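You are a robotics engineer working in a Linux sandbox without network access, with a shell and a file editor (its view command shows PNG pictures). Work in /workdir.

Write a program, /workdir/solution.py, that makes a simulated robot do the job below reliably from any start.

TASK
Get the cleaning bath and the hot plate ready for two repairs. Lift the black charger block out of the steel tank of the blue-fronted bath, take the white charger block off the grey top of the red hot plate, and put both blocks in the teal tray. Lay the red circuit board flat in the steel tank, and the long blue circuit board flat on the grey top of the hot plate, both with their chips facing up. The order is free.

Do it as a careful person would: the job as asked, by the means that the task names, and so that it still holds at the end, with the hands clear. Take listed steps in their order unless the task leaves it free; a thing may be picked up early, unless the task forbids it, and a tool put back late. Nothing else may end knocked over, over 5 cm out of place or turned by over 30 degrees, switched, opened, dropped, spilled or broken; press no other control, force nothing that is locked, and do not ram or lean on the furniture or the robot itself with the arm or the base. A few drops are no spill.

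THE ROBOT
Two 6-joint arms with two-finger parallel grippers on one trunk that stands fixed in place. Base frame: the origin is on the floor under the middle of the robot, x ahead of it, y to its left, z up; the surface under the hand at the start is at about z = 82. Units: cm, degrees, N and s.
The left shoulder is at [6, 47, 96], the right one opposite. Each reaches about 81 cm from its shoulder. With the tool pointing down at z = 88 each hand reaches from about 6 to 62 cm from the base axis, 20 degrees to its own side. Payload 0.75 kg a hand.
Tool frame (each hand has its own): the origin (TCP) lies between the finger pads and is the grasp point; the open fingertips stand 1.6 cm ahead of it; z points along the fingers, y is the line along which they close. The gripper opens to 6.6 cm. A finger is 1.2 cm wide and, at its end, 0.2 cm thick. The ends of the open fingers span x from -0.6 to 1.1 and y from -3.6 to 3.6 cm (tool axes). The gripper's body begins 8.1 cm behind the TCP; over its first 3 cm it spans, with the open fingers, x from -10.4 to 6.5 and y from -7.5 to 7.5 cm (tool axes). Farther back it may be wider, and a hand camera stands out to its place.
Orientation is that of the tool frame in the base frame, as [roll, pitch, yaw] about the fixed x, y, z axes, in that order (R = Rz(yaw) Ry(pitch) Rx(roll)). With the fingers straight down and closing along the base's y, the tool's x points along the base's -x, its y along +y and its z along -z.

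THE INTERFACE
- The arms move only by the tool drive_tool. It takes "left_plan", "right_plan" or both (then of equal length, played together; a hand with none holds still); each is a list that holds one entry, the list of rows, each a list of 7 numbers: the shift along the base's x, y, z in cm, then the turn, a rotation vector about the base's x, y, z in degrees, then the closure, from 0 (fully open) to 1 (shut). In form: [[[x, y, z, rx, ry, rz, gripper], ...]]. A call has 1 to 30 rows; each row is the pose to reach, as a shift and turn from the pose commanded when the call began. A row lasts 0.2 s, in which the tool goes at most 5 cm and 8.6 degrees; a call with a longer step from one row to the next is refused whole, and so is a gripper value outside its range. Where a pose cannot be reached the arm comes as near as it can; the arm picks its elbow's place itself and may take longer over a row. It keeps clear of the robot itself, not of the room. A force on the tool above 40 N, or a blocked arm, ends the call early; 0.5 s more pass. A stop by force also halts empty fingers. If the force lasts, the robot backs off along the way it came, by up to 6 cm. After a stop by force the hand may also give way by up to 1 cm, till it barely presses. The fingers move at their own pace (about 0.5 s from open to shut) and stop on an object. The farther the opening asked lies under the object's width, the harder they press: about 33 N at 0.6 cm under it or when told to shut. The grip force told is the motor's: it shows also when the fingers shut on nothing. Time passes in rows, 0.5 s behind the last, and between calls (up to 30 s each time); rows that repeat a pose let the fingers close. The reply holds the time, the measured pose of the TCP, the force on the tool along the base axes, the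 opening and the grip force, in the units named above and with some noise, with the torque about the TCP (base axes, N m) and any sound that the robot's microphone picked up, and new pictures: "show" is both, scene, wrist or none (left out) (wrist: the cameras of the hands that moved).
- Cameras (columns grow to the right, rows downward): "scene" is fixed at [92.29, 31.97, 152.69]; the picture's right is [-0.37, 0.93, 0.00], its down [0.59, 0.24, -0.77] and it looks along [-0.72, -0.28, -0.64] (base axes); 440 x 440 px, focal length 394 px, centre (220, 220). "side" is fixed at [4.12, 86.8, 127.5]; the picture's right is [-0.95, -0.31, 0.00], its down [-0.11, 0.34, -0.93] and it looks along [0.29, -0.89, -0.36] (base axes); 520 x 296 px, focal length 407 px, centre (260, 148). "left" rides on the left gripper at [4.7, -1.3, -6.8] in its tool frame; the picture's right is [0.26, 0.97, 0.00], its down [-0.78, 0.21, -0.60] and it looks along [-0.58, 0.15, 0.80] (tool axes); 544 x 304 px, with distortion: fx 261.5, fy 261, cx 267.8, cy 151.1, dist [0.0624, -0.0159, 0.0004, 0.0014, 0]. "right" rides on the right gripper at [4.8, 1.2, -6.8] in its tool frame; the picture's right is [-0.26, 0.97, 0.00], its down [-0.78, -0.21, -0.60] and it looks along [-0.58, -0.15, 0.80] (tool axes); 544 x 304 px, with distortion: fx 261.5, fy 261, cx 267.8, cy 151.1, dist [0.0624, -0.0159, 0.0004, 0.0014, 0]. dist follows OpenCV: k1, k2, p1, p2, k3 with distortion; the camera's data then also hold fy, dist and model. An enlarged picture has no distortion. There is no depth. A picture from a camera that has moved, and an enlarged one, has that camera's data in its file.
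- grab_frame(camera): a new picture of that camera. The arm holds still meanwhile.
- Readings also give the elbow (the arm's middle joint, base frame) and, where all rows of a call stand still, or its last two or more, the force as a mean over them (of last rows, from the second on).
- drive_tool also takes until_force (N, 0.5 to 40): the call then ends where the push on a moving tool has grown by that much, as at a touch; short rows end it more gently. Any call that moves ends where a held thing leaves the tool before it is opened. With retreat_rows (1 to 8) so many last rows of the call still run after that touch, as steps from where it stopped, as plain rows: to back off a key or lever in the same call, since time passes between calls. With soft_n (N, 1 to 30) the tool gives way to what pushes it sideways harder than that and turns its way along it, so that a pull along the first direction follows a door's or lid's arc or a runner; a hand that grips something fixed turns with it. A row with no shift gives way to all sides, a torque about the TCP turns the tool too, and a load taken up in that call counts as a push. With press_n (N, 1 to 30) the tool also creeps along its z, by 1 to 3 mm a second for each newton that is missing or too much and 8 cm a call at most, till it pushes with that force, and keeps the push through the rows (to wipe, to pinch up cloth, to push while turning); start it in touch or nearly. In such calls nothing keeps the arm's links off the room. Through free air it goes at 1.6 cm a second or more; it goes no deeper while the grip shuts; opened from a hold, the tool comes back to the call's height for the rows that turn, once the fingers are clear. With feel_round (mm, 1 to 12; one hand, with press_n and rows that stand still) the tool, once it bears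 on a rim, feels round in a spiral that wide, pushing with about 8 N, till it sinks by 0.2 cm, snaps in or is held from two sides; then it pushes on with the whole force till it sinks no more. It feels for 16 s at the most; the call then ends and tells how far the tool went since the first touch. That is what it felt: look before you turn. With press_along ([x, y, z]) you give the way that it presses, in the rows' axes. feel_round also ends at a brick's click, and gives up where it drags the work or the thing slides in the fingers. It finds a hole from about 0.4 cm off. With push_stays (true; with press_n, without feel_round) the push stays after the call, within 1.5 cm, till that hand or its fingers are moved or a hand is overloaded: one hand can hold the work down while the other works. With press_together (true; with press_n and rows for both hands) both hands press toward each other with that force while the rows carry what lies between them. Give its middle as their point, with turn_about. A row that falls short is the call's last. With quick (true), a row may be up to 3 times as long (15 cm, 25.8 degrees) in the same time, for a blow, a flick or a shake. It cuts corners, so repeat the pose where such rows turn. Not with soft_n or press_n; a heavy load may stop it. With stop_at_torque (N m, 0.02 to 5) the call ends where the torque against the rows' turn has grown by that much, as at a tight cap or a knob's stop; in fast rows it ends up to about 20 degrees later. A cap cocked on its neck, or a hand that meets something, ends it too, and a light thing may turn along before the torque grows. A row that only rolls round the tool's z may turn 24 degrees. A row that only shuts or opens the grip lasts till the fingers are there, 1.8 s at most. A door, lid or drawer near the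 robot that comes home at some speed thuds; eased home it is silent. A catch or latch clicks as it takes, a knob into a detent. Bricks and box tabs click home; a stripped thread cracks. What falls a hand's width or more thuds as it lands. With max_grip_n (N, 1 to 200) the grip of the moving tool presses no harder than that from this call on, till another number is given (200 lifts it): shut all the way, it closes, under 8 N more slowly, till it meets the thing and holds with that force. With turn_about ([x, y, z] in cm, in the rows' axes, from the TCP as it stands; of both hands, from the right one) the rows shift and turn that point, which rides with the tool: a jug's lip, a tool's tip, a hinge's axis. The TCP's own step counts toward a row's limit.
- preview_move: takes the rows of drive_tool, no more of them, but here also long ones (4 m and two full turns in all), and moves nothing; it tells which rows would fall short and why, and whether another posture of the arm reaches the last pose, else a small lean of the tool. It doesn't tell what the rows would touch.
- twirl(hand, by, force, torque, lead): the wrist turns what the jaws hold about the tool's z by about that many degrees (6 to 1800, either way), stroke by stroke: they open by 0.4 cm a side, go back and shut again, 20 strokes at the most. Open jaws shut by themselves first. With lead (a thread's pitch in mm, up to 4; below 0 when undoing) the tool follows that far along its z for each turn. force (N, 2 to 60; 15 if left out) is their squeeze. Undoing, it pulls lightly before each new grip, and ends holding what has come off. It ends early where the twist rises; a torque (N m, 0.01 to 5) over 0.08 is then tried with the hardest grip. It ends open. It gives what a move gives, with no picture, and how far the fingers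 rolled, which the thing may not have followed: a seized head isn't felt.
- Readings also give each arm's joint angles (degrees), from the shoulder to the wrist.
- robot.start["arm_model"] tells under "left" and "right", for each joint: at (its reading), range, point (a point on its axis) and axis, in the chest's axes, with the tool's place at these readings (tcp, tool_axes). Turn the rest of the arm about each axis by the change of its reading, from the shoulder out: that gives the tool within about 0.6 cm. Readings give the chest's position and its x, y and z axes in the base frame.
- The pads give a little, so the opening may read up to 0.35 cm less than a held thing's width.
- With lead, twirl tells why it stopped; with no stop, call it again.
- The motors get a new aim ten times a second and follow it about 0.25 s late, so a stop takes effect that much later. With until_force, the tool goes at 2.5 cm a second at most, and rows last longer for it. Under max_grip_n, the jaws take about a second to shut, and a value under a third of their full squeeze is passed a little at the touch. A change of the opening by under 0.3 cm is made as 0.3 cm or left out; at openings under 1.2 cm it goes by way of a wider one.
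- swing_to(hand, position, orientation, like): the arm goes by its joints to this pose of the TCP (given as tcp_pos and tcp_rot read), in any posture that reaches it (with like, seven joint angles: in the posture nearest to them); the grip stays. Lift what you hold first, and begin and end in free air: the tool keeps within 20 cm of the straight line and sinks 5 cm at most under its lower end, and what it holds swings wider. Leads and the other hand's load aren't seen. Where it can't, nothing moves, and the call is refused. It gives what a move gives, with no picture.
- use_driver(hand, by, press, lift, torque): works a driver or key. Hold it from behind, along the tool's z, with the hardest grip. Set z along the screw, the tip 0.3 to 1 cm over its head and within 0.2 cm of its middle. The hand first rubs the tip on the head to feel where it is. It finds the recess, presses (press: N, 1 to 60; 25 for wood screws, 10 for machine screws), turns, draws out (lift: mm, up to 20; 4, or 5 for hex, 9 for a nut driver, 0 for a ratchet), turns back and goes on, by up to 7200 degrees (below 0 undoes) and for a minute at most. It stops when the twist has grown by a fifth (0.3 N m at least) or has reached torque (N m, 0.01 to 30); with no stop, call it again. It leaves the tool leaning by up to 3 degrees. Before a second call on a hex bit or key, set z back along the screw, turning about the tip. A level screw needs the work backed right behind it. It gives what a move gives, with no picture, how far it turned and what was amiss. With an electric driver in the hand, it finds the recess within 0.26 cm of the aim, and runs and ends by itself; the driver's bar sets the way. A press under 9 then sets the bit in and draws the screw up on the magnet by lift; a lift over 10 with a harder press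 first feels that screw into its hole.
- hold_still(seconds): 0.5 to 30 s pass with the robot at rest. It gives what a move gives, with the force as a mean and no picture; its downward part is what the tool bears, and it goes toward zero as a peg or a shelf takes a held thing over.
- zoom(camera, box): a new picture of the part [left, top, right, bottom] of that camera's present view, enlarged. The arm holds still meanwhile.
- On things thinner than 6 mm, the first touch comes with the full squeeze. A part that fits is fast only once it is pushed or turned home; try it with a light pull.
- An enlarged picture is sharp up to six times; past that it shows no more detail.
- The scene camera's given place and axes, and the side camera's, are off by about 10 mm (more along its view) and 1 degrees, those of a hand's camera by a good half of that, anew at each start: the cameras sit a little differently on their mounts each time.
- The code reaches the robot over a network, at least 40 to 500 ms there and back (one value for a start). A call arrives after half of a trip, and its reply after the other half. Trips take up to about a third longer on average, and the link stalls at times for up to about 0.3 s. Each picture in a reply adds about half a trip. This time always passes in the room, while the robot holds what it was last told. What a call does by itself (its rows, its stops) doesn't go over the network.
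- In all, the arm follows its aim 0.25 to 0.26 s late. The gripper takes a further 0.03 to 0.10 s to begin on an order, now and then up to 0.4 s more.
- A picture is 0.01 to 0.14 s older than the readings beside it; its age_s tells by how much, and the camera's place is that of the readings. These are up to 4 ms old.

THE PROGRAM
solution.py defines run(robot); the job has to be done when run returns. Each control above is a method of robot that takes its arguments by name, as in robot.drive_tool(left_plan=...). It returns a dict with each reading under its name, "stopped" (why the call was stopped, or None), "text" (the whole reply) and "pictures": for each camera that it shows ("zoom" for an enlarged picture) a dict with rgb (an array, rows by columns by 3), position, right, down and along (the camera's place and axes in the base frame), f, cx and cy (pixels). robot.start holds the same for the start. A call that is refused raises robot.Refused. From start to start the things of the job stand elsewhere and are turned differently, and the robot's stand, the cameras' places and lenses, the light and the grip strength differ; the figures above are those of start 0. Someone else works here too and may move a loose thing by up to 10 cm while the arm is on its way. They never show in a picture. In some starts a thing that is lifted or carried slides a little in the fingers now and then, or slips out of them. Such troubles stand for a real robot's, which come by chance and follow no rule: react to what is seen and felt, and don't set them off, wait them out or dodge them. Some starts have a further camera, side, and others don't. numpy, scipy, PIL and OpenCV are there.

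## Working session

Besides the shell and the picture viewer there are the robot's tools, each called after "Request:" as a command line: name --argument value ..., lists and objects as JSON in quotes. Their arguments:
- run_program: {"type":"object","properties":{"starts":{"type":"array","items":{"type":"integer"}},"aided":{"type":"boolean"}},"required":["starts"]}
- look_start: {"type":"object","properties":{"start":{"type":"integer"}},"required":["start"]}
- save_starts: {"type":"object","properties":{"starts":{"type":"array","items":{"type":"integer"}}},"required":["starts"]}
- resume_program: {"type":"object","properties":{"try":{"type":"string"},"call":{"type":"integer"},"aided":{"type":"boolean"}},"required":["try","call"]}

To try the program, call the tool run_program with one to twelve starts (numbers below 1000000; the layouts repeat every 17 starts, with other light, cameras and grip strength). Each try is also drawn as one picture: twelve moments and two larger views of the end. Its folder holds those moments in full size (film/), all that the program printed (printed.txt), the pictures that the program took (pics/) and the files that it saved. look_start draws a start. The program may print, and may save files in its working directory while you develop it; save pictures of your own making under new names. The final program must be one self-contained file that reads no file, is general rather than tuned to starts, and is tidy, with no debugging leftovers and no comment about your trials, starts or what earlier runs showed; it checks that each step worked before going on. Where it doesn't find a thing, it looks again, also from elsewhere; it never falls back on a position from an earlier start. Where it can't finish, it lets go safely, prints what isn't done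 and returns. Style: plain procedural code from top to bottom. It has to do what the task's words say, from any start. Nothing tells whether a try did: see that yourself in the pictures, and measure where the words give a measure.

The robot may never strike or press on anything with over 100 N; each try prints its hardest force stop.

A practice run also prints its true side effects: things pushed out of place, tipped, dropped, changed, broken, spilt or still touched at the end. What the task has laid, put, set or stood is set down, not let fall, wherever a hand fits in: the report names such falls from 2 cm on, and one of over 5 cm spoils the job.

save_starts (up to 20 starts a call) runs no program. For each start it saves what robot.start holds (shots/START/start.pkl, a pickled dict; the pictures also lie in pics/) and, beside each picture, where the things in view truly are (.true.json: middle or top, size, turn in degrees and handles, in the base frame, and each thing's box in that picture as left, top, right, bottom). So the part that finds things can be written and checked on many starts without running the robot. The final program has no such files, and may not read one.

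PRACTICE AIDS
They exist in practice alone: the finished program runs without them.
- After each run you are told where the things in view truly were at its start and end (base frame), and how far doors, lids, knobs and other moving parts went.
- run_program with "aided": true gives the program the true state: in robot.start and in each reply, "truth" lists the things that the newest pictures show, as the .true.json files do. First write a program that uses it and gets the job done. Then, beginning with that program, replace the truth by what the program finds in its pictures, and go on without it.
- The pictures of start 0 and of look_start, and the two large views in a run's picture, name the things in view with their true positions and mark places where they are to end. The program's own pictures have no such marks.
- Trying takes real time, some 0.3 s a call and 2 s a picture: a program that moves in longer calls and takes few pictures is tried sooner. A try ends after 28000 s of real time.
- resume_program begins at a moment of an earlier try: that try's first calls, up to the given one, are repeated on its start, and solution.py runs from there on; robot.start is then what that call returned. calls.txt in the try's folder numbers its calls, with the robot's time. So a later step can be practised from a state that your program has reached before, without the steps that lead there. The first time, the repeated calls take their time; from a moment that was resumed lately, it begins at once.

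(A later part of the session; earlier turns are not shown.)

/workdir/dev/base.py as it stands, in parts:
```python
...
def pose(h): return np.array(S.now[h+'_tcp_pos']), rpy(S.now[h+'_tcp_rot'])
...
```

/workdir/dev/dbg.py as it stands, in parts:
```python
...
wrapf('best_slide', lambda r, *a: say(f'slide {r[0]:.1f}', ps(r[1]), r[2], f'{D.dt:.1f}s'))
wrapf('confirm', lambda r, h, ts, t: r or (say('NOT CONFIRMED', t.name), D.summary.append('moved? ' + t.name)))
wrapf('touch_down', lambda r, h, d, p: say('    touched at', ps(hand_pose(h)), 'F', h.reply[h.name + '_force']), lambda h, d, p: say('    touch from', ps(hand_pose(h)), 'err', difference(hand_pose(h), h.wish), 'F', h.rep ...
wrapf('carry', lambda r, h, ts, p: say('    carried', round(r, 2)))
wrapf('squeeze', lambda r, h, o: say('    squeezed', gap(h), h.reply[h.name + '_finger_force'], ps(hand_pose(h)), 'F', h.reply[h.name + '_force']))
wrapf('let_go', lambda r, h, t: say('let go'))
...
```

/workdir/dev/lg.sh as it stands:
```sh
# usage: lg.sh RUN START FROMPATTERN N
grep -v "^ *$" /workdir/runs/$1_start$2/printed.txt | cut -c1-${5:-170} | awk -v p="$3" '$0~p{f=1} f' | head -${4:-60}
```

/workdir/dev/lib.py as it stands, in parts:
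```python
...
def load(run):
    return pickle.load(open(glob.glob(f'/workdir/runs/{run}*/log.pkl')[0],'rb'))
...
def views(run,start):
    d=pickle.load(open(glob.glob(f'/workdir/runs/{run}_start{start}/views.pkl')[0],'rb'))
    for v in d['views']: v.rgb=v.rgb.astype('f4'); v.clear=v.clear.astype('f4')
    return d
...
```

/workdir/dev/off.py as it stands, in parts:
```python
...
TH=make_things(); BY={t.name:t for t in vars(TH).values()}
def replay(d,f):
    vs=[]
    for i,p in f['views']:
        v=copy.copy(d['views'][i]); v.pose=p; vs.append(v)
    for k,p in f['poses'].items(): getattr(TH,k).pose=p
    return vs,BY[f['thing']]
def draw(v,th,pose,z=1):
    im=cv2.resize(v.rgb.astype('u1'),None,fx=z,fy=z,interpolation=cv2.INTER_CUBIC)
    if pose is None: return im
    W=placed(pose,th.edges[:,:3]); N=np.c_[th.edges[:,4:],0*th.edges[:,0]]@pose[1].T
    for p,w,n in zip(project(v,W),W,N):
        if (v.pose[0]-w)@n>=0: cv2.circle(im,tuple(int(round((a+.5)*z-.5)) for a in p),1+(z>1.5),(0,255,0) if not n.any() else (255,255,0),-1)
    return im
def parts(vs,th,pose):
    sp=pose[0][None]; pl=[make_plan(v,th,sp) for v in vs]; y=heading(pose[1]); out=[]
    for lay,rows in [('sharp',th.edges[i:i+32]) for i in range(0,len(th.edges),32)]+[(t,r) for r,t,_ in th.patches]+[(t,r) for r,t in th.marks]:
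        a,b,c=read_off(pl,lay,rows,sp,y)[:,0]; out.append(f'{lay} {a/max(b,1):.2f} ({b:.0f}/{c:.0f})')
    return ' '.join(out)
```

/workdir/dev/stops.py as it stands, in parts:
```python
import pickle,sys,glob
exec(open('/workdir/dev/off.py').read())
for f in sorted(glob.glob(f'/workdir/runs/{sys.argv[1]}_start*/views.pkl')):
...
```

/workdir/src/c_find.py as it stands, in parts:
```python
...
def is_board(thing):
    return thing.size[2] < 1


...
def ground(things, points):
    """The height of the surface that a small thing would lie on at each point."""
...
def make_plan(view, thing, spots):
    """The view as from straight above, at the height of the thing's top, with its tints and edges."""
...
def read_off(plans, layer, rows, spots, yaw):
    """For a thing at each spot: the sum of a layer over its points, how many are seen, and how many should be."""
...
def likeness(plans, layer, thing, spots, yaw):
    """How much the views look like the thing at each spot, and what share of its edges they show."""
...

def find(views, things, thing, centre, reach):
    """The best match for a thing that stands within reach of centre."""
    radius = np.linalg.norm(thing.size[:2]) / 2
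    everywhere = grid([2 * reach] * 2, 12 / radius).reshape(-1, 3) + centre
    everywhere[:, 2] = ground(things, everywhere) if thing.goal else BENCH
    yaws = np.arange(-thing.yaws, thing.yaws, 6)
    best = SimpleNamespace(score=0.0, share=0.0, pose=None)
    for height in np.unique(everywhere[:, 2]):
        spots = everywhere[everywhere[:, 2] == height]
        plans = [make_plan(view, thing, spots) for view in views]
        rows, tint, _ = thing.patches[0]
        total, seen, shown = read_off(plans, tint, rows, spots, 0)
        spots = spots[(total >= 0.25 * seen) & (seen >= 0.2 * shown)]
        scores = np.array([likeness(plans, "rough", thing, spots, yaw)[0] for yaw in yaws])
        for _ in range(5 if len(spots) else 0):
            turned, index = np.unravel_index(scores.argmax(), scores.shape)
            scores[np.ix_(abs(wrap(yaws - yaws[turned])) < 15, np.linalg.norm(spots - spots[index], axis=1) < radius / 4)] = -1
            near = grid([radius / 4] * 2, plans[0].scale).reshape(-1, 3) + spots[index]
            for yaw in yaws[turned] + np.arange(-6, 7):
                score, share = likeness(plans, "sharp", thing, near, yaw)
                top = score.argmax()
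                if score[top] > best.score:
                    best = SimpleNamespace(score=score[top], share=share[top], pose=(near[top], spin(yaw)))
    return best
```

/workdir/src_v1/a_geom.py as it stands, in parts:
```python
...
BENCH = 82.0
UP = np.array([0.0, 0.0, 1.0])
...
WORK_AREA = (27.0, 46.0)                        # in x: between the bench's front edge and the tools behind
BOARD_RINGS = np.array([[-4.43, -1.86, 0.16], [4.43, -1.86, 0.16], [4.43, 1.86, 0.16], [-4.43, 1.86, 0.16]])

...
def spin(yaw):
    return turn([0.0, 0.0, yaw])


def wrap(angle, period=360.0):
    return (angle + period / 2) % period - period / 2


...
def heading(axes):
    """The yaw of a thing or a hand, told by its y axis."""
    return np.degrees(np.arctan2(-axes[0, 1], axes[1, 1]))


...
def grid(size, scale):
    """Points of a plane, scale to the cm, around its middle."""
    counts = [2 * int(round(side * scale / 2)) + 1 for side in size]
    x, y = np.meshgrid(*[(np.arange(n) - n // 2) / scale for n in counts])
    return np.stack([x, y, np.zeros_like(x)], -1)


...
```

```bash
cd /workdir && sh dev/lg.sh 010 9 "DELIVERED white" 22; grep -E "mount|flaws|find (hot|bath)" runs/010_start8/printed.txt | cut -c1-170 | tail -12; ls runs/010_start8/film | head -30; grep -h "carried" runs/010_start{9,13,5,1}/printed.txt | tr '\n' ' '
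```

```text
[228   357] DELIVERED white charger (45.3,1.8,82.4|-121)
[229   360]     travel right (30.4,-17.2,95.0|51) -> (30.4,-17.2,95.0|51) err [-0.15  0.06 -0.55 -0.37  1.63 -0.02] gap 6.6
[231   362]   find blue board v[61] r14 0.95/1.00 (33.1,-13.8,82.0|-150) 0.1s
[231   362] grip 6.1 (array([0., 0., 0.]), np.float64(180.0), np.float64(0.0)) 6.6 0.0s
[232   364]     travel right (33.1,-13.8,89.5|30) -> (33.1,-13.8,94.0|30) err [-0.24 -0.27  0.3   0.52  0.61  0.04] gap 6.6
[233   366]     steer (33.1,-13.8,91.5|30) err [ 0.2   0.25  0.23  0.38 -0.48 -0.61] F [3.0, 2.7, 6.9]
[234   368]     steer (33.1,-13.8,89.0|30) err [ 0.02  0.04 -0.04 -0.25 -0.07 -0.23] F [2.5, 3.2, 7.1]
[235   369]     steer (33.1,-13.8,87.0|30) err [-0.07  0.02 -0.02 -0.09 -0.02  0.17] F [2.4, 3.8, 6.8]
[236   369]   find blue board v[62] r2.0 0.65/0.62 (33.1,-13.8,82.0|-150) 0.0s
[237   371]     steer (33.1,-13.8,84.7|30) err [-0.    0.02 -0.02 -0.04 -0.02  0.16] F [2.2, 3.1, 6.3]
[238   371]   find blue board v[63] r2.0 0.68/0.65 (33.2,-13.6,82.0|-149) 0.1s
[238   371]     opening 6.6 gap 6.6 0.0 (33.1,-13.7,84.7|30)
[239   373]     steer (33.2,-13.6,83.7|31) err [-0.05 -0.16  0.56  0.   -0.12 -0.86] F [1.2, 5.0, 18.6]
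[240   374] !! TEXT ['stops so far: 1, the hardest at 46 N', 'stopped in row 4 (right hand): the force on the tool passed its limit at 46 N (the readings are from after t
blue board: the right hand was stopped: stopped in row 4 (right hand): the force on the tool passed its limit at 46 N (the readings are from after the stop); the commande
[241   377]     travel right (30.6,-16.9,95.0|51) -> (30.6,-16.9,95.0|51) err [ 0.27  0.29 -0.42 -0.59  0.77 -0.31] gap 6.6
[243   378]   find blue board v[64] r14 0.91/0.80 (33.2,-13.8,82.0|-150) 0.1s
[243   378] grip 6.5 (array([0., 0., 0.]), np.float64(180.0), np.float64(0.0)) 6.6 0.0s
[244   380]     travel right (33.2,-13.8,89.5|30) -> (33.2,-13.8,94.0|30) err [-0.02  0.01  0.33 -0.03 -0.05  0.44] gap 6.6
[245   382]     steer (33.2,-13.8,91.5|30) err [ 0.21  0.22  0.35  0.67 -0.58 -0.01] F [1.7, 3.4, 6.4]
[246   384]     steer (33.2,-13.8,89.0|30) err [ 0.05 -0.   -0.04  0.06 -0.01 -0.74] F [2.1, 3.7, 6.4]
[247   386]     steer (33.2,-13.8,87.0|30) err [ 0.06  0.04  0.09 -0.2   0.17 -0.51] F [2.4, 3.4, 7.0]
[ 35    54]   find hot plate v[0, 1, 2, 9, 10] r18 0.13/0.86 (35.3,29.6,82.0|3) 0.6s
[ 38    61]   find bath v[0, 1, 2, 9, 10, 11] r18 0.53/0.78 (36.3,31.5,82.0|-3) 1.0s
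[ 38    61]   find hot plate v[0, 1, 2, 9, 10, 11] r18 0.11/0.82 (35.3,29.6,82.0|3) 0.8s
[ 55    83] mount 1.0 [ 0.41  0.29  0.04  0.   -0.3   0.3 ]
[ 58    88]   flaws 1 0.2 [ 0.   -0.38 -0.01 -1.59  1.89  0.03  0.   -0.   -0.09  0.18  0.04  0.    0.05]
[ 61    93]   flaws 2 0.5 [ 0.   -1.13  0.76 -1.24  2.25 -1.    0.36  0.36 -0.07  0.4  -0.32 -0.08  0.05]
[ 64    98]   flaws 3 1.2 [ 0.01 -1.94  1.77 -1.95  1.88 -1.14  0.23  0.39 -0.03  0.42  0.32 -0.09  0.04]
[ 70   107]   flaws 4 1.4 [ 0.05 -2.37  2.3  -2.06  1.74 -1.23  0.23  0.36 -0.01  0.51  0.38 -0.09  0.03]
[ 70   107]   find hot plate v[12, 13, 14] r18 0.59/0.87 (37.7,-30.0,82.0|-4) 0.4s
[ 73   111]   find hot plate v[12, 13, 14, 22] r18 0.61/0.86 (37.7,-29.8,82.0|-4) 0.5s
[ 76   116]   find hot plate v[12, 13, 14, 22, 23] r18 0.56/0.87 (37.7,-29.8,82.0|-4) 0.7s
[ 79   123]   find hot plate v[12, 13, 14, 22, 23, 24] r18 0.56/0.86 (37.7,-29.8,82.0|-4) 0.9s
00_0s.png
01_37s.png
02_65s.png
03_102s.png
04_147s.png
05_186s.png
06_257s.png
07_326s.png
08_452s.png
09_622s.png
10_694s.png
11_791s.png
[ 99   160]     carried 0.74 [181   280]     carried 0.8 [219   345]     carried 1.7 [260   403]     carried 0.21 [100   179]     carried 0.06 [146   254]     carried 0.25 [175   311]     carried 2.49 [180   320]     carried 1.89 [205   366]     carried 0.57 [232   411]     carried 0.24 [131   232]     carried 0.72 [245   446]     carried -0.68 [273   489]     carried 0.37 [ 99   175]     carried 0.38 [126   220]     carried 0.14 [159   283]     carried -0.27 [187   327]     carried 0.18 
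```

View /workdir/runs/010_start8/film.png

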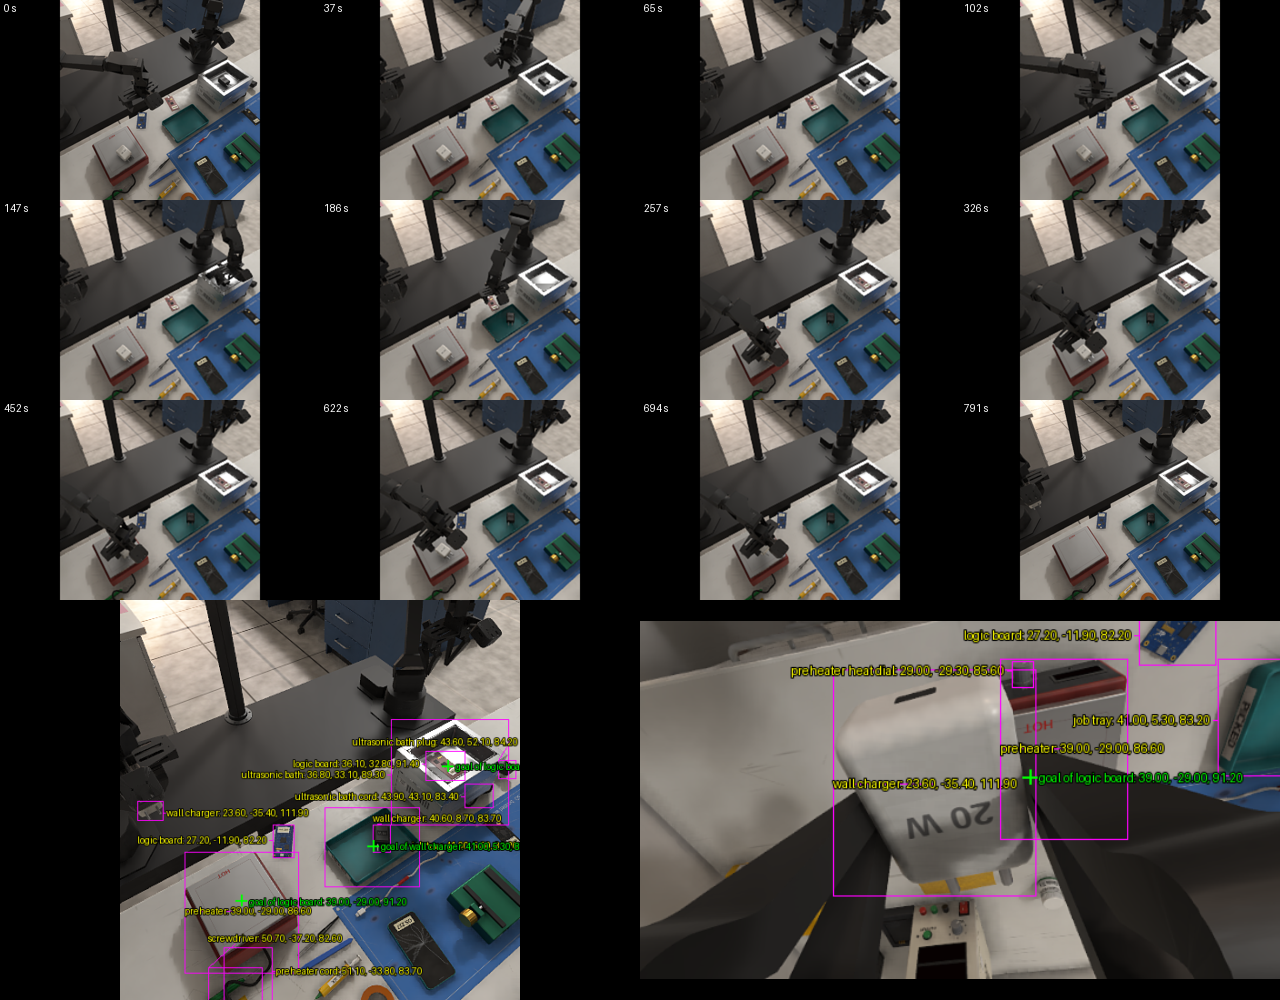

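```bash
cd /workdir && python3 - <<'E'
import pickle
exec(open('dev/off.py').read())
ims=[]
for s,idx in ((4,(41,42)),(9,(33,34,36,37))):
    d=pickle.load(open(f'runs/010_start{s}/views.pkl','rb'))
    for f in d['finds']:
        if f['views'][0][0] in idx and len(f['views'])==1:
            vs,th=replay(d,f); v=vs[0]; v.rgb=v.rgb.astype('f4'); v.clear=v.clear.astype('f4')
            im=draw(v,th,f['r'].pose); im[v.clear==0]//=2; ims.append(im)
            print(s,f['views'][0][0],parts(vs,th,f['r'].pose))
cv2.imwrite('pics/t.png',cv2.cvtColor(np.vstack([np.hstack(ims[i:i+2]) for i in (0,2,4)]),cv2.COLOR_RGB2BGR))
E
```

```text
4 41 sharp 0.66 (19/32) sharp 0.61 (3/8) blue 1.00 (12/18) lighter 0.00 (0/6)
4 42 sharp 0.52 (19/32) sharp 0.55 (4/8) blue 0.93 (15/18) lighter 0.00 (0/6)
9 33 sharp 0.53 (32/32) sharp 0.75 (8/8) red 1.00 (18/18) lighter 1.00 (6/6)
9 34 sharp 0.66 (22/32) sharp 0.04 (7/8) red 0.50 (14/18) lighter 0.70 (6/6)
9 36 sharp 0.80 (21/32) sharp 0.66 (8/8) red 1.00 (17/18) lighter -0.32 (6/6)
9 37 sharp 0.68 (16/32) sharp 0.13 (6/8) red 0.50 (10/18) lighter 0.84 (6/6)
```

View /workdir/pics/t.png

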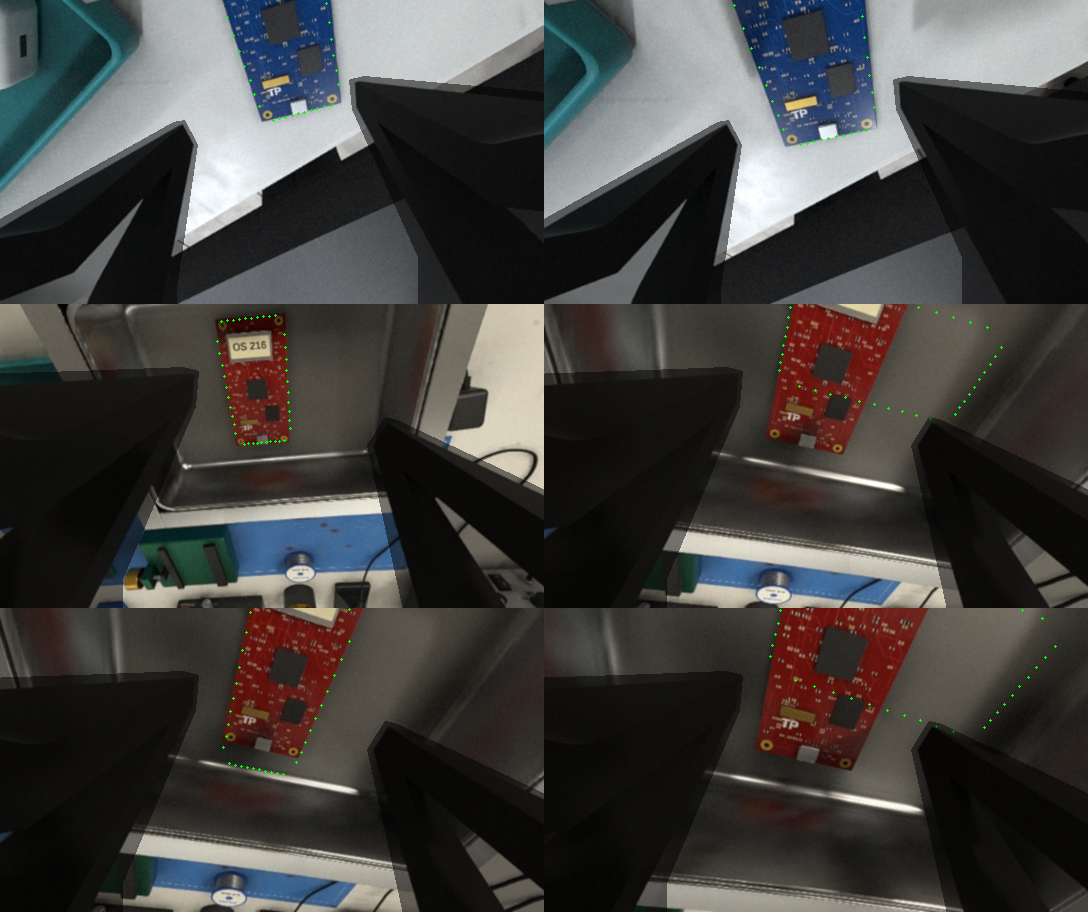

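```bash
cd /workdir && cat > /tmp/e.py <<'E'
import re,glob
import numpy as np
np.set_printoptions(precision=1,suppress=True)
T={1:((46,5),(45.7,8.8),(45.5,.1)),2:((41,5),(40.8,9.1),(41.1,-.4)),4:((41,0),(41,3.7),(39.6,-6.1)),5:((42.2,5.8),(42.2,9.8),(39.3,1.3)),6:((41,5),(40.7,8.5),(40.6,-.4)),7:((46,5),(45.3,8.2),(45.7,-.8)),9:((46,5),(46.1,8.5),(45.9,1.1)),11:((43.3,6.3),(42.9,9.7),(42.7,1.9)),13:((41,5),(40.3,8.6),(41,.9)),14:((46,5),(45.5,8.3),(44.7,-.2))}
def xy(l):
    m=re.findall(r'\((-?[\d.]+),(-?[\d.]+),(-?[\d.]+)\|(-?\d+)\)',l)[0]; return np.array(list(map(float,m)))
for s,(t,b,w) in T.items():
    L=open(f'/workdir/runs/010_start{s}/printed.txt').read().split('\n')
    for name,tr in (('black',b),('white',w)):
        i=[k for k,l in enumerate(L) if 'DELIVERED '+name in l][0]
        j=[k for k in range(i) if 'touched at' in L[k]][-1]
        k=[k for k in range(j) if 'find tray' in L[k]][-1]
        print(s,name,'trayerr',xy(L[k])[:2]-t,'yaw',xy(L[k])[3],'hand err',xy(L[j])[:2]-tr,'seen err',xy(L[i])[:2]-tr,' A-B',xy(L[k])[:2]-t-(xy(L[j])[:2]-tr), L[k].split()[-3])
E
python3 /tmp/e.py
```

```text
1 black trayerr [-0.5 -0.5] yaw -0.0 hand err [-0.2 -0.8] seen err [-0.4 -0.4]  A-B [-0.3  0.3] 0.84/0.92
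1 white trayerr [ 1.  -1.5] yaw -3.0 hand err [1.4 0. ] seen err [ 1.  -0.9]  A-B [-0.4 -1.5] 0.75/0.97
2 black trayerr [0.3 0.2] yaw -0.0 hand err [ 0.6 -0.4] seen err [ 0.6 -0.2]  A-B [-0.3  0.6] 0.84/0.88
2 white trayerr [ 1. -1.] yaw -3.0 hand err [ 0.8 -0.5] seen err [ 0.7 -0.3]  A-B [ 0.2 -0.5] 0.76/0.88
4 black trayerr [-0.5  0.3] yaw 2.0 hand err [-0.6  0.2] seen err [-0.4  0.6]  A-B [0.1 0.1] 0.80/0.75
4 white trayerr [ 0.  -1.5] yaw -0.0 hand err [0.3 1.3] seen err [0.2 0.4]  A-B [-0.3 -2.8] 0.77/0.83
5 black trayerr [0.6 0.7] yaw -0.0 hand err [0.4 0.2] seen err [0.7 0.4]  A-B [0.2 0.5] 0.81/0.86
5 white trayerr [ 0.3 -0.1] yaw -5.0 hand err [1.7 0.8] seen err [0.5 0.5]  A-B [-1.4 -0.9] 0.67/0.90
6 black trayerr [-0.7  0.5] yaw 1.0 hand err [-0.5  0.5] seen err [-0.4  0.5]  A-B [-0.2  0. ] 0.78/0.67
6 white trayerr [-1.   0.7] yaw -1.0 hand err [-0.9  1.7] seen err [-0.8  1.1]  A-B [-0.1 -1. ] 0.72/0.85
7 black trayerr [-1.8 -2. ] yaw -3.0 hand err [-0.7 -1.7] seen err [-1.  -1.9]  A-B [-1.1 -0.3] 0.81/0.88
7 white trayerr [1. 0.] yaw 1.0 hand err [0.2 0.5] seen err [0.8 0.3]  A-B [ 0.8 -0.5] 0.75/0.88
9 black trayerr [0.7 0.5] yaw 1.0 hand err [0.6 0.5] seen err [0.8 0.4]  A-B [0.1 0. ] 0.87/1.00
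9 white trayerr [-0.8  0.5] yaw 1.0 hand err [-0.5  1.1] seen err [-0.6  0.7]  A-B [-0.3 -0.6] 0.74/0.72
11 black trayerr [-1.  -0.1] yaw -3.0 hand err [-0.7  0.3] seen err [-0.8  0.1]  A-B [-0.3 -0.4] 0.68/0.81
11 white trayerr [ 0.2 -0.6] yaw -0.0 hand err [0.8 0.4] seen err [ 0.1 -0.3]  A-B [-0.6 -1. ] 0.72/0.97
13 black trayerr [-1.2 -0.8] yaw -1.0 hand err [-0.2 -1. ] seen err [-0.6 -0.6]  A-B [-1.   0.2] 0.75/0.67
13 white trayerr [ 1.  -1.5] yaw -4.0 hand err [ 0.8 -1.1] seen err [ 1.  -1.1]  A-B [ 0.2 -0.4] 0.78/0.88
14 black trayerr [-0.3  0.2] yaw -2.0 hand err [0.5 0.4] seen err [0.  0.2]  A-B [-0.8 -0.2] 0.83/0.89
14 white trayerr [-1.   0.5] yaw 3.0 hand err [-0.7  0.7] seen err [-0.7  0.4]  A-B [-0.3 -0.2] 0.68/0.78
```

```bash
cd /workdir && cat dev/t_find.py | head -40; python3 - <<'E'
import pickle
exec(open('/workdir/dev/off.py').read())
d=pickle.load(open('/workdir/runs/010_start4/views.pkl','rb'))
for t in d['truth'][:7]: print(t)
print(d['views'][40].truth)
E
```

```text
exec(open('dev/off.py').read())
import time
TH=make_things()
def truth_pose(T,key):
    if key in('red','blue'):
        bs=sorted([t for t in T if t['name']=='logic board' and t['centre'][0]<50],key=lambda t:t['centre'][1]); t=bs[-1 if key=='red' else 0]; return np.r_[t['centre'][:2],82],t['yaw']+90
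    if key in('black','white'):
        cs=[t for t in T if t['name']=='wall charger' and (t['centre'][1]>0)==(key=='black')]
        if not cs: return None
        t=cs[0]; return np.r_[t['centre'][:2],91.2],t['yaw']+90
    t=[t for t in T if t['name']=={'tray':'job tray','bath':'ultrasonic bath','plate':'preheater'}[key]][0]
    return np.r_[t['centre'][:2],82],t['yaw']+(0 if key=='tray' else 90)
key=sys.argv[1]; th=getattr(TH,key)
idx={'black':[0,1,8,9,10,11,12,5,6],'white':[13,14,18,19,21,22,23,24,25],'red':[1,2,3,4,5,6,7,15,20],'blue':[13,14,15,16,17,18,19,3,4],'tray':[1,2,3,5,7,15,16,17,20],'bath':[0,1,2,3,6,8,9,10,11],'plate':[13,14,15,18,19,21,22,23,24]}[key]
ims=[];lab=[]
for s in (0,4,7,9,12,15):
    d=views('007',s); V=d['views']; tp=truth_pose(d['start']['truth'],key); line=''
    for k in ('bath','plate','tray'):
        p=truth_pose(d['start']['truth'],k); getattr(TH,k).pose=(p[0],spin(p[1]))
    for i in idx:
        v=V[i]; t0=time.time()
        big=key in('red','blue','tray','bath','plate')
        f=find([v],TH,th,tp[0]+([7,-6,0] if big else [3,2,0]),25 if big else 9); dt=time.time()-t0
        im=v.rgb.astype('u1').copy()
        if f.pose is not None:
            for p in project(v,placed(f.pose,th.edges[:,:3])): cv2.circle(im,tuple(int(round(a)) for a in p),2,(0,255,0),-1)
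            e=f.pose[0]-tp[0]; line+=f'| {f.score:.2f} {f.share:.1f} {e[0]:5.1f}{e[1]:5.1f}{wrap(heading(f.pose[1])-tp[1]):5.0f}'
        else: line+='|'+' '*25
        ims.append(im); lab.append(f'{s}.{i} {f.score:.2f} {f.share:.2f}')
    print(str(s).ljust(2),line,f'{dt:.1f}s')
sheet(ims,6,'/tmp/a.png',0.5,labels=lab)
{'name': 'wall charger', 'centre': [36.6, 28.1, 92.5], 'size': [4.0, 5.2, 2.6], 'yaw': -92.0, 'tilt': 2, 'foot_top_z': [91.1, 93.9]}
{'name': 'job tray', 'centre': [41.0, 0.0, 83.2], 'size': [13.0, 20.0, 2.5], 'yaw': 0.0, 'tilt': 0, 'foot_top_z': [82.0, 84.5]}
{'name': 'wall charger', 'centre': [44.0, -33.5, 92.5], 'size': [4.0, 5.2, 2.6], 'yaw': -142.0, 'tilt': 0, 'foot_top_z': [91.2, 93.8]}
{'name': 'logic board', 'centre': [27.7, 3.7, 82.2], 'size': [4.6, 9.6, 0.5], 'yaw': -18.0, 'tilt': 0, 'foot_top_z': [82.0, 82.5]}
{'name': 'ultrasonic bath tank', 'top': [36.7, 28.1, 91.2], 'size': [16.4, 12.4], 'yaw': -90.0}
{'name': 'logic board', 'centre': [31.0, -16.1, 82.2], 'size': [4.6, 9.6, 0.5], 'yaw': -114.0, 'tilt': 0, 'foot_top_z': [82.0, 82.5]}
{'name': 'preheater plate', 'top': [39.0, -34.0, 91.2], 'size': [13.0, 14.0], 'yaw': -90.0}
[{'name': 'wall charger', 'centre': [41.0, 3.7, 83.7], 'size': [4.0, 5.2, 2.6], 'yaw': -129.0, 'tilt': 0, 'foot_top_z': [82.4, 85.0]}, {'name': 'job tray', 'centre': [40.9, -0.8, 83.2], 'size': [13.0, 20.0, 2.5], 'yaw': 0.0, 'tilt': 0, 'foot_top_z': [82.0, 84.5]}, {'name': 'wall charger', 'centre': [39.6, -6.1, 83.7], 'size': [4.0, 5.2, 2.6], 'yaw': -66.0, 'tilt': 0, 'foot_top_z': [82.4, 85.0]}, {'name': 'logic board', 'centre': [36.7, 28.9, 91.4], 'size': [4.6, 9.6, 0.5], 'yaw': 91.0, 'tilt': 2, 'foot_top_z': [91.0, 91.8]}, {'name': 'ultrasonic bath tank', 'top': [36.7, 28.1, 91.2], 'size': [16.4, 12.4], 'yaw': -90.0}, {'name':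 'logic board', 'centre': [31.0, -16.1, 82.2], 'size': [4.6, 9.6, 0.5], 'yaw': -114.0, 'tilt': 0, 'foot_top_z': [82.0, 82.5]}, {'name': 'preheater plate', 'top': [39.0, -34.0, 91.2], 'size': [13.0, 14.0], 'yaw': -90.0}, {'name': 'preheater heat dial', 'centre': [29.0, -34.3, 85.6], 'handles': [[28.8, -34.3, 85.6]], 'moves': 'turns', 'axis': [1.0, 0.0, 0.0], 'pivot': [30.0, -34.3, 85.6], 'now': 0.0, 'shut_open': [0.0, 240.0]}, {'name': 'preheater', 'centre': [39.0, -34.0, 86.6], 'size': [17.0, 18.0, 9.2], 'yaw': -90.0, 'tilt': 0, 'foot_top_z': [82.0, 91.2]}, {'name': 'tweezers', 'centre': [52.0, -23.0, 82.4], 'size': [12.0, 1.0, 0.9], 'yaw': -80.0, 'tilt': 0, 'foot_top_z': [82.0, 82.9]}, {'name': 'ultrasonic bath time dial', 'centre': [27.0, 29.0, 86.5], 'handles': [[26.8, 29.0, 86.5]], 'moves': 'turns', 'axis': [1.0, 0.0, 0.03], 'pivot': [28.1, 29.0, 86.6], 'now': 120.0, 'shut_open': [0.0, 240.0]}, {'name': 'mended lead right plug', 'centre': [53.0, -12.6, 82.6], 'size': [2.4, 1.1, 0.8], 'yaw': -88.0, 'tilt': 0, 'foot_top_z': [82.2, 83.0]}, {'name': 'ultrasonic bath start button', 'centre': [27.8, 24.0, 87.0], 'handles': [[27.5, 24.0, 87.0]], 'moves': 'slides', 'axis': [1.0, 0.0, 0.03], 'now': -0.0, 'shut_open': [0.0, 0.3]}, {'name': 'ultrasonic bath', 'centre': [36.8, 28.1, 89.3], 'size': [21.5, 17.5, 14.0], 'yaw': -90.0, 'tilt': 2, 'foot_top_z': [82.0, 96.6]}, {'name': 'mended lead right half', 'centre': [52.9, -6.3, 82.4], 'corners': [[52.9, -11.4, 82.5], [52.6, -1.3, 82.5], [52.6, -1.3, 82.5], [52.9, -11.4, 82.5]], 'top_z': 82.5}, {'name': 'pry tool', 'centre': [56.0, -23.9, 82.3], 'size': [13.3, 1.2, 0.7], 'yaw': -94.0, 'tilt': 0, 'foot_top_z': [82.0, 82.7]}]
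```

```bash
cd /workdir && python3 - <<'E'
p='src/c_find.py'; s=open(p).read()
a=s.index("def find(views")
s=s[:a]+'''def find(views, things, thing, centre, reach, yaws=None, rises=(0.0,)):
    """The best match for a thing within reach of centre, turned by one of the yaws, standing that much above the ground."""
    radius = np.linalg.norm(thing.size[:2]) / 2
    everywhere = grid([2 * reach] * 2, 12 / radius).reshape(-1, 3) + centre
    everywhere[:, 2] = ground(things, everywhere) if thing.goal else BENCH
    everywhere = everywhere[everywhere[:, 0] < BACK]
    yaws = np.arange(-thing.yaws, thing.yaws, 6) if yaws is None else yaws
    best = SimpleNamespace(score=0.0, share=0.0, pose=None, rise=0.0)
    for height, rise in product(np.unique(everywhere[:, 2]), rises):
        spots = everywhere[everywhere[:, 2] == height] + rise * UP
        plans = [make_plan(view, thing, spots) for view in views]
        rows, tint, _ = thing.patches[0]
        total, seen, shown = read_off(plans, tint, rows, spots, 0)
        spots = spots[(total >= 0.25 * seen) & (seen >= 0.2 * shown)]
        scores = np.array([likeness(plans, "rough", thing, spots, yaw)[0] for yaw in yaws])
        for _ in range(5 if len(spots) else 0):
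            turned, index = np.unravel_index(scores.argmax(), scores.shape)
            scores[np.ix_(abs(wrap(yaws - yaws[turned])) < 15, np.linalg.norm(spots - spots[index], axis=1) < radius / 4)] = -1
            near = grid([radius / 4] * 2, plans[0].scale).reshape(-1, 3) + spots[index]
            for yaw in yaws[turned] + np.arange(-6, 7):
                score, share = likeness(plans, "sharp", thing, near, yaw)
                top = score.argmax()
                if score[top] > best.score:
                    best = SimpleNamespace(score=score[top], share=share[top], pose=(near[top] - rise * UP, spin(yaw)), rise=rise)
    return best
'''
open(p,'w').write(s)
p='src/a_geom.py'; s=open(p).read()
s=s.replace("BOARD_RINGS =","BACK = 57.0                                     # nothing of the job lies farther off than this\nBOARD_RINGS =")
open(p,'w').write(s)
E
cat > dev/t_conf.py <<'E'
import pickle,sys,re
exec(open('/workdir/dev/off.py').read())
from multiprocessing import Pool
def one(fn):
    d=pickle.load(open(fn,'rb')); out=[]
    for v in d['views']: v.rgb=v.rgb.astype('f4'); v.clear=v.clear.astype('f4')
    L=open(fn.replace('views.pkl','printed.txt')).read().split('\n')
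    for f in d['finds']:
        if f['reach']!=2.0: continue
        vs,th=replay(d,f); t0=time.time()
        y=heading(th.pose[1])
        r=find(vs,TH,th,th.pose[0],2.0,y+np.array([-6,0,6]),np.arange(-0.9,1.3,0.3))
        i=[k for k,l in enumerate(L) if f'v[{vs[0].index}] r2.0' in l][0]
        nxt=next((l for l in L[i+1:i+12] if 'touched at' in l or 'NOT CONF' in l or 'squeezed' in l or 'opening 3.6' in l),'')
        m=re.findall(r',([\d.]+)\|',nxt)
        if r.pose is None: out.append(f"{fn.split('/')[-2]} {th.name[:5]} v{vs[0].index} None"); continue
        col=parts(vs,th,(r.pose[0]+r.rise*UP,r.pose[1])).split()
        out.append(f"{fn.split('/')[-2]} {th.name[:5]} v{vs[0].index} old {f['r'].score:.2f} new {r.score:.2f}/{r.share:.2f} norm {r.score*(.7+.3/r.share):.2f} rise {r.rise:.1f} d {r.pose[0][:2]-th.pose[0][:2]} {wrap(heading(r.pose[1])-y):.0f} {col[-6] if is_board(th) else ''}{col[-5]} {'NOT' if 'NOT' in nxt else m}")
    return out
with Pool(8) as p:
    for o in p.map(one,sorted(glob.glob(sys.argv[1]))):
        for l in o:
            if any(k in l for k in sys.argv[2:]): print(l)
E
nproc; python3 dev/t_conf.py '/workdir/runs/010_start*/views.pkl' red blue | awk '!/start4 blue v[4-7][4-9]|start4 blue v[5-7]/'
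```

```text
2
010_start1 red b v31 old 0.94 new 0.99/0.68 norm 1.13 rise 0.3 d [-0.15  0.  ] 0 red1.00 ['82.4']
010_start1 red b v32 old 0.89 new 0.95/0.68 norm 1.08 rise 0.6 d [0.15 0.44] 0 red1.00 ['82.4']
010_start1 blue  v42 old 0.72 new 0.72/0.65 norm 0.83 rise -0.0 d [-0.15  0.15] 1 blue1.00 ['82.1']
010_start1 blue  v43 old 0.73 new 0.73/0.65 norm 0.85 rise -0.0 d [0. 0.] 0 blue1.00 ['82.1']
010_start11 red b v39 old 0.88 new 0.90/0.72 norm 1.00 rise 0.3 d [ 0.15 -0.15] -1 red1.00 ['82.4']
010_start11 red b v40 old 0.85 new 0.87/0.72 norm 0.97 rise 0.3 d [0.   0.15] 0 red1.00 ['82.4']
010_start11 blue  v49 old 0.90 new 0.90/0.57 norm 1.10 rise -0.0 d [-0.15 -0.15] -1 blue1.00 ['81.9']
010_start11 blue  v50 old 0.95 new 0.95/0.65 norm 1.10 rise -0.0 d [0. 0.] 0 blue1.00 ['81.9']
010_start12 red b v38 old 0.84 new 0.84/0.70 norm 0.95 rise 0.3 d [0.   0.15] 0 red1.00 ['82.2']
010_start12 red b v39 old 0.90 new 0.91/0.72 norm 1.02 rise 0.3 d [0.   0.15] -1 red1.00 ['82.2']
010_start13 red b v31 old 0.74 new 0.74/0.70 norm 0.83 rise -0.3 d [0.44 0.  ] 0 red1.00 ['82.2']
010_start13 red b v32 old 0.77 new 0.77/0.70 norm 0.87 rise -0.0 d [0.15 0.  ] 0 red1.00 ['82.2']
010_start13 red b v34 old 0.69 new 0.69/0.70 norm 0.78 rise -0.0 d [0.44 0.15] -1 red1.00 ['91.4']
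010_start13 red b v35 old 0.66 new 0.69/0.70 norm 0.78 rise 0.3 d [-0.15  0.  ] 0 red1.00 ['91.4']
010_start13 blue  v49 old 0.85 new 0.87/0.50 norm 1.13 rise 0.6 d [-0.15 -0.44] -1 blue1.00 ['82.5']
010_start13 blue  v50 old 0.81 new 0.87/0.53 norm 1.10 rise 0.6 d [ 0.15 -0.44] -2 blue1.00 ['82.5']
010_start14 red b v32 old 0.96 new 0.96/1.00 norm 0.96 rise -0.0 d [0.15 0.15] 0 red1.00 ['82.2']
010_start14 red b v33 old 0.92 new 0.95/1.00 norm 0.95 rise 0.3 d [-0.15  0.15] 1 red1.00 ['82.2']
010_start14 blue  v47 old 0.86 new 0.93/0.70 norm 1.05 rise 0.6 d [-0.15 -0.15] 1 blue1.00 ['82.7']
010_start14 blue  v48 old 0.71 new 0.76/0.70 norm 0.86 rise 0.6 d [ 0.3  -0.44] 1 blue1.00 ['82.7']
010_start2 red b v38 old 0.73 new 0.73/0.62 norm 0.86 rise -0.0 d [-0.15  0.  ] 0 red1.00 ['82.0']
010_start2 red b v39 old 0.79 new 0.79/0.65 norm 0.92 rise -0.0 d [0. 0.] -1 red1.00 ['82.0']
010_start2 blue  v48 old 0.92 new 0.92/0.62 norm 1.08 rise -0.0 d [-0.3   0.15] 0 blue1.00 ['81.9']
010_start2 blue  v49 old 0.95 new 0.95/0.65 norm 1.11 rise -0.0 d [0. 0.] 1 blue1.00 ['81.9']
010_start2 blue  v52 old 0.59 new 0.54/0.50 norm 0.70 rise -0.0 d [0.   0.15] 1 blue1.00 ['82.0']
010_start2 blue  v53 old 0.44 new 0.44/0.38 norm 0.66 rise -0.0 d [ 2.22 -0.89] -5 blue1.00 ['82.0']
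010_start4 red b v31 old 0.74 new 0.76/0.65 norm 0.89 rise 0.3 d [-0.15  0.  ] 1 red1.00 ['82.4']
010_start4 red b v32 old 0.76 new 0.82/0.68 norm 0.93 rise 0.3 d [0.   0.15] -1 red1.00 ['82.4']
010_start4 blue  v41 old 0.52 new 0.56/0.55 norm 0.69 rise 0.3 d [-0.15 -0.44] 0 blue1.00 NOT
010_start4 blue  v42 old 0.43 new 0.52/0.55 norm 0.65 rise 0.6 d [ 0.3  -0.15] 0 blue1.00 NOT
010_start4 blue  v44 old 0.53 new 0.56/0.53 norm 0.71 rise 0.9 d [ 0.15 -0.44] -2 blue1.00 NOT
010_start4 blue  v45 old 0.45 new 0.53/0.55 norm 0.66 rise 0.9 d [ 0.44 -0.15] 4 blue1.00 NOT
010_start4 blue  v47 old 0.52 new 0.56/0.55 norm 0.70 rise 0.3 d [-0.15 -0.3 ] -2 blue1.00 NOT
010_start4 blue  v48 old 0.43 new 0.51/0.55 norm 0.64 rise 0.6 d [ 0.3  -0.15] 0 blue1.00 NOT
010_start4 blue  v50 old 0.52 new 0.55/0.50 norm 0.71 rise 0.6 d [ 0.   -0.59] -2 blue1.00 NOT
010_start4 blue  v51 old 0.45 new 0.52/0.55 norm 0.65 rise 0.9 d [ 0.44 -0.3 ] 2 blue1.00 NOT
010_start4 blue  v53 old 0.53 new 0.56/0.55 norm 0.70 rise 0.3 d [-0.15 -0.3 ] -2 blue1.00 NOT
010_start4 blue  v54 old 0.45 new 0.51/0.55 norm 0.64 rise 0.6 d [ 0.3 -0.3] -2 blue1.00 NOT
010_start4 blue  v56 old 0.53 new 0.56/0.55 norm 0.70 rise 0.3 d [-0.15 -0.3 ] -2 blue1.00 NOT
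010_start4 blue  v57 old 0.46 new 0.53/0.55 norm 0.66 rise 0.6 d [ 0.3 -0.3] -2 blue1.00 NOT
010_start4 blue  v59 old 0.53 new 0.56/0.53 norm 0.71 rise 0.9 d [ 0.15 -0.44] -2 blue1.00 NOT
010_start4 blue  v60 old 0.44 new 0.51/0.55 norm 0.64 rise 0.6 d [ 0.3 -0.3] -2 blue1.00 NOT
010_start4 blue  v62 old 0.52 new 0.56/0.53 norm 0.71 rise 0.6 d [ 0.15 -0.59] -3 blue1.00 NOT
010_start4 blue  v63 old 0.45 new 0.52/0.55 norm 0.65 rise 0.6 d [ 0.3 -0.3] -2 blue1.00 NOT
010_start4 blue  v65 old 0.53 new 0.57/0.53 norm 0.72 rise 0.9 d [ 0.15 -0.44] -2 blue1.00 NOT
010_start4 blue  v66 old 0.43 new 0.52/0.55 norm 0.65 rise 0.6 d [ 0.3  -0.15] 0 blue1.00 NOT
010_start4 blue  v68 old 0.53 new 0.56/0.53 norm 0.72 rise 0.9 d [ 0.15 -0.44] -2 blue1.00 NOT
010_start4 blue  v69 old 0.44 new 0.52/0.55 norm 0.65 rise 0.6 d [ 0.3  -0.15] 0 blue1.00 NOT
010_start4 blue  v71 old 0.53 new 0.56/0.53 norm 0.71 rise 0.9 d [ 0.15 -0.44] -2 blue1.00 NOT
010_start4 blue  v72 old 0.46 new 0.52/0.55 norm 0.65 rise 0.6 d [ 0.3  -0.15] 0 blue1.00 NOT
010_start4 blue  v74 old 0.52 new 0.56/0.53 norm 0.71 rise 0.9 d [ 0.15 -0.59] -4 blue1.00 NOT
010_start4 blue  v75 old 0.44 new 0.51/0.55 norm 0.64 rise 0.6 d [ 0.3 -0.3] -2 blue1.00 NOT
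010_start5 red b v40 old 0.69 new 0.69/0.62 norm 0.82 rise -0.0 d [-0.15  0.  ] 0 red1.00 ['82.1']
010_start5 red b v41 old 0.75 new 0.75/0.65 norm 0.88 rise -0.0 d [ 0.   -0.15] -1 red1.00 ['82.1']
010_start5 blue  v69 old 0.91 new 0.91/0.55 norm 1.13 rise -0.0 d [ 0.   -0.15] 1 blue1.00 ['81.9']
010_start5 blue  v70 old 0.92 new 0.92/0.60 norm 1.10 rise -0.0 d [0. 0.] 0 blue1.00 ['81.9']
010_start6 red b v31 old 0.71 new 0.74/0.68 norm 0.84 rise 0.3 d [0.44 0.  ] 2 red1.00 ['82.4']
010_start6 red b v32 old 0.64 new 0.72/0.68 norm 0.82 rise 0.3 d [-0.15  0.  ] 1 red1.00 ['82.4']
010_start6 blue  v41 old 0.50 new 0.44/0.68 norm 0.51 rise 0.6 d [ 2.81 -2.07] -1 blue0.56 NOT
010_start6 blue  v43 old 0.86 new 0.88/0.70 norm 0.99 rise 0.3 d [-0.15  0.3 ] 1 blue1.00 []
010_start6 blue  v44 old 0.85 new 0.85/0.62 norm 1.01 rise -0.0 d [0.   0.15] -1 blue0.93 []
010_start6 blue  v46 old 0.92 new 0.93/0.60 norm 1.12 rise 0.3 d [-0.3  0. ] 0 blue1.00 ['82.0']
010_start6 blue  v47 old 0.93 new 0.93/0.65 norm 1.08 rise 0.3 d [-0.15  0.  ] 1 blue1.00 ['82.0']
010_start7 red b v32 old 0.71 new 0.72/0.68 norm 0.82 rise 0.3 d [-0.15  0.3 ] 0 red1.00 ['82.0']
010_start7 red b v33 old 0.74 new 0.77/0.70 norm 0.87 rise -0.3 d [0.15 0.15] -2 red1.00 ['82.0']
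010_start7 blue  v42 old 0.70 new 0.74/0.65 norm 0.86 rise 0.6 d [-0.3   0.15] 0 blue1.00 ['82.6']
010_start7 blue  v43 old 0.68 new 0.74/0.68 norm 0.85 rise 0.3 d [ 0.   -0.15] 0 blue1.00 ['82.6']
010_start8 red b v32 old 0.89 new 0.89/0.62 norm 1.05 rise -0.0 d [0.15 0.  ] 1 red1.00 ['82.2']
010_start8 red b v33 old 0.88 new 0.88/0.62 norm 1.04 rise 0.3 d [0.   0.15] -2 red1.00 ['82.2']
010_start9 red b v31 old 0.75 new 0.78/0.65 norm 0.90 rise 0.3 d [-0.15  0.15] -1 red1.00 ['82.7']
010_start9 red b v32 old 0.71 new 0.78/0.68 norm 0.90 rise 0.3 d [0. 0.] 0 red1.00 ['82.7']
010_start9 red b v34 old 0.60 new 0.60/0.65 norm 0.70 rise 0.3 d [0. 0.] 0 red1.00 NOT
010_start9 red b v36 old 0.62 new 0.67/0.70 norm 0.76 rise 0.6 d [1.33 0.  ] 0 red0.78 NOT
010_start9 red b v37 old 0.59 new 0.67/0.68 norm 0.76 rise 0.6 d [-0.3 -0.3] 0 red0.67 NOT
010_start9 red b v40 old 0.61 new 0.59/0.70 norm 0.67 rise 1.2 d [ 1.18 -0.3 ] 0 red0.67 NOT
010_start9 red b v41 old 0.59 new 0.64/0.65 norm 0.74 rise 0.6 d [-0.3 -0.3] 0 red0.67 NOT
010_start9 red b v44 old 0.60 new 0.61/0.70 norm 0.69 rise 0.6 d [ 1.18 -0.15] 0 red0.78 NOT
010_start9 red b v45 old 0.59 new 0.68/0.72 norm 0.75 rise 0.3 d [ 0.59 -0.15] -1 red0.67 NOT
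010_start9 red b v48 old 0.61 new 0.69/0.72 norm 0.76 rise 0.6 d [1.18 0.  ] 2 red0.78 ['91.7']
010_start9 red b v49 old 0.56 new 0.66/0.72 norm 0.73 rise 0.3 d [0.59 0.  ] 1 red0.67 ['91.7']
010_start9 red b v52 old 0.67 new 0.67/0.68 norm 0.76 rise 0.3 d [0.44 0.  ] -1 red1.00 NOT
010_start9 red b v53 old 0.67 new 0.61/0.65 norm 0.70 rise 0.3 d [-0.3  -0.15] 0 red1.00 NOT
010_start9 blue  v62 old 0.65 new 0.69/0.62 norm 0.81 rise 0.3 d [-0.15  0.  ] 0 blue0.94 []
010_start9 blue  v63 old 0.68 new 0.68/0.65 norm 0.79 rise -0.0 d [0.15 0.15] 1 blue0.94 []
010_start9 blue  v65 old 0.64 new 0.67/0.60 norm 0.80 rise 0.3 d [-0.3  0. ] 0 blue1.00 ['82.4']
010_start9 blue  v66 old 0.70 new 0.70/0.65 norm 0.82 rise -0.0 d [0. 0.] 0 blue0.89 ['82.4']
```

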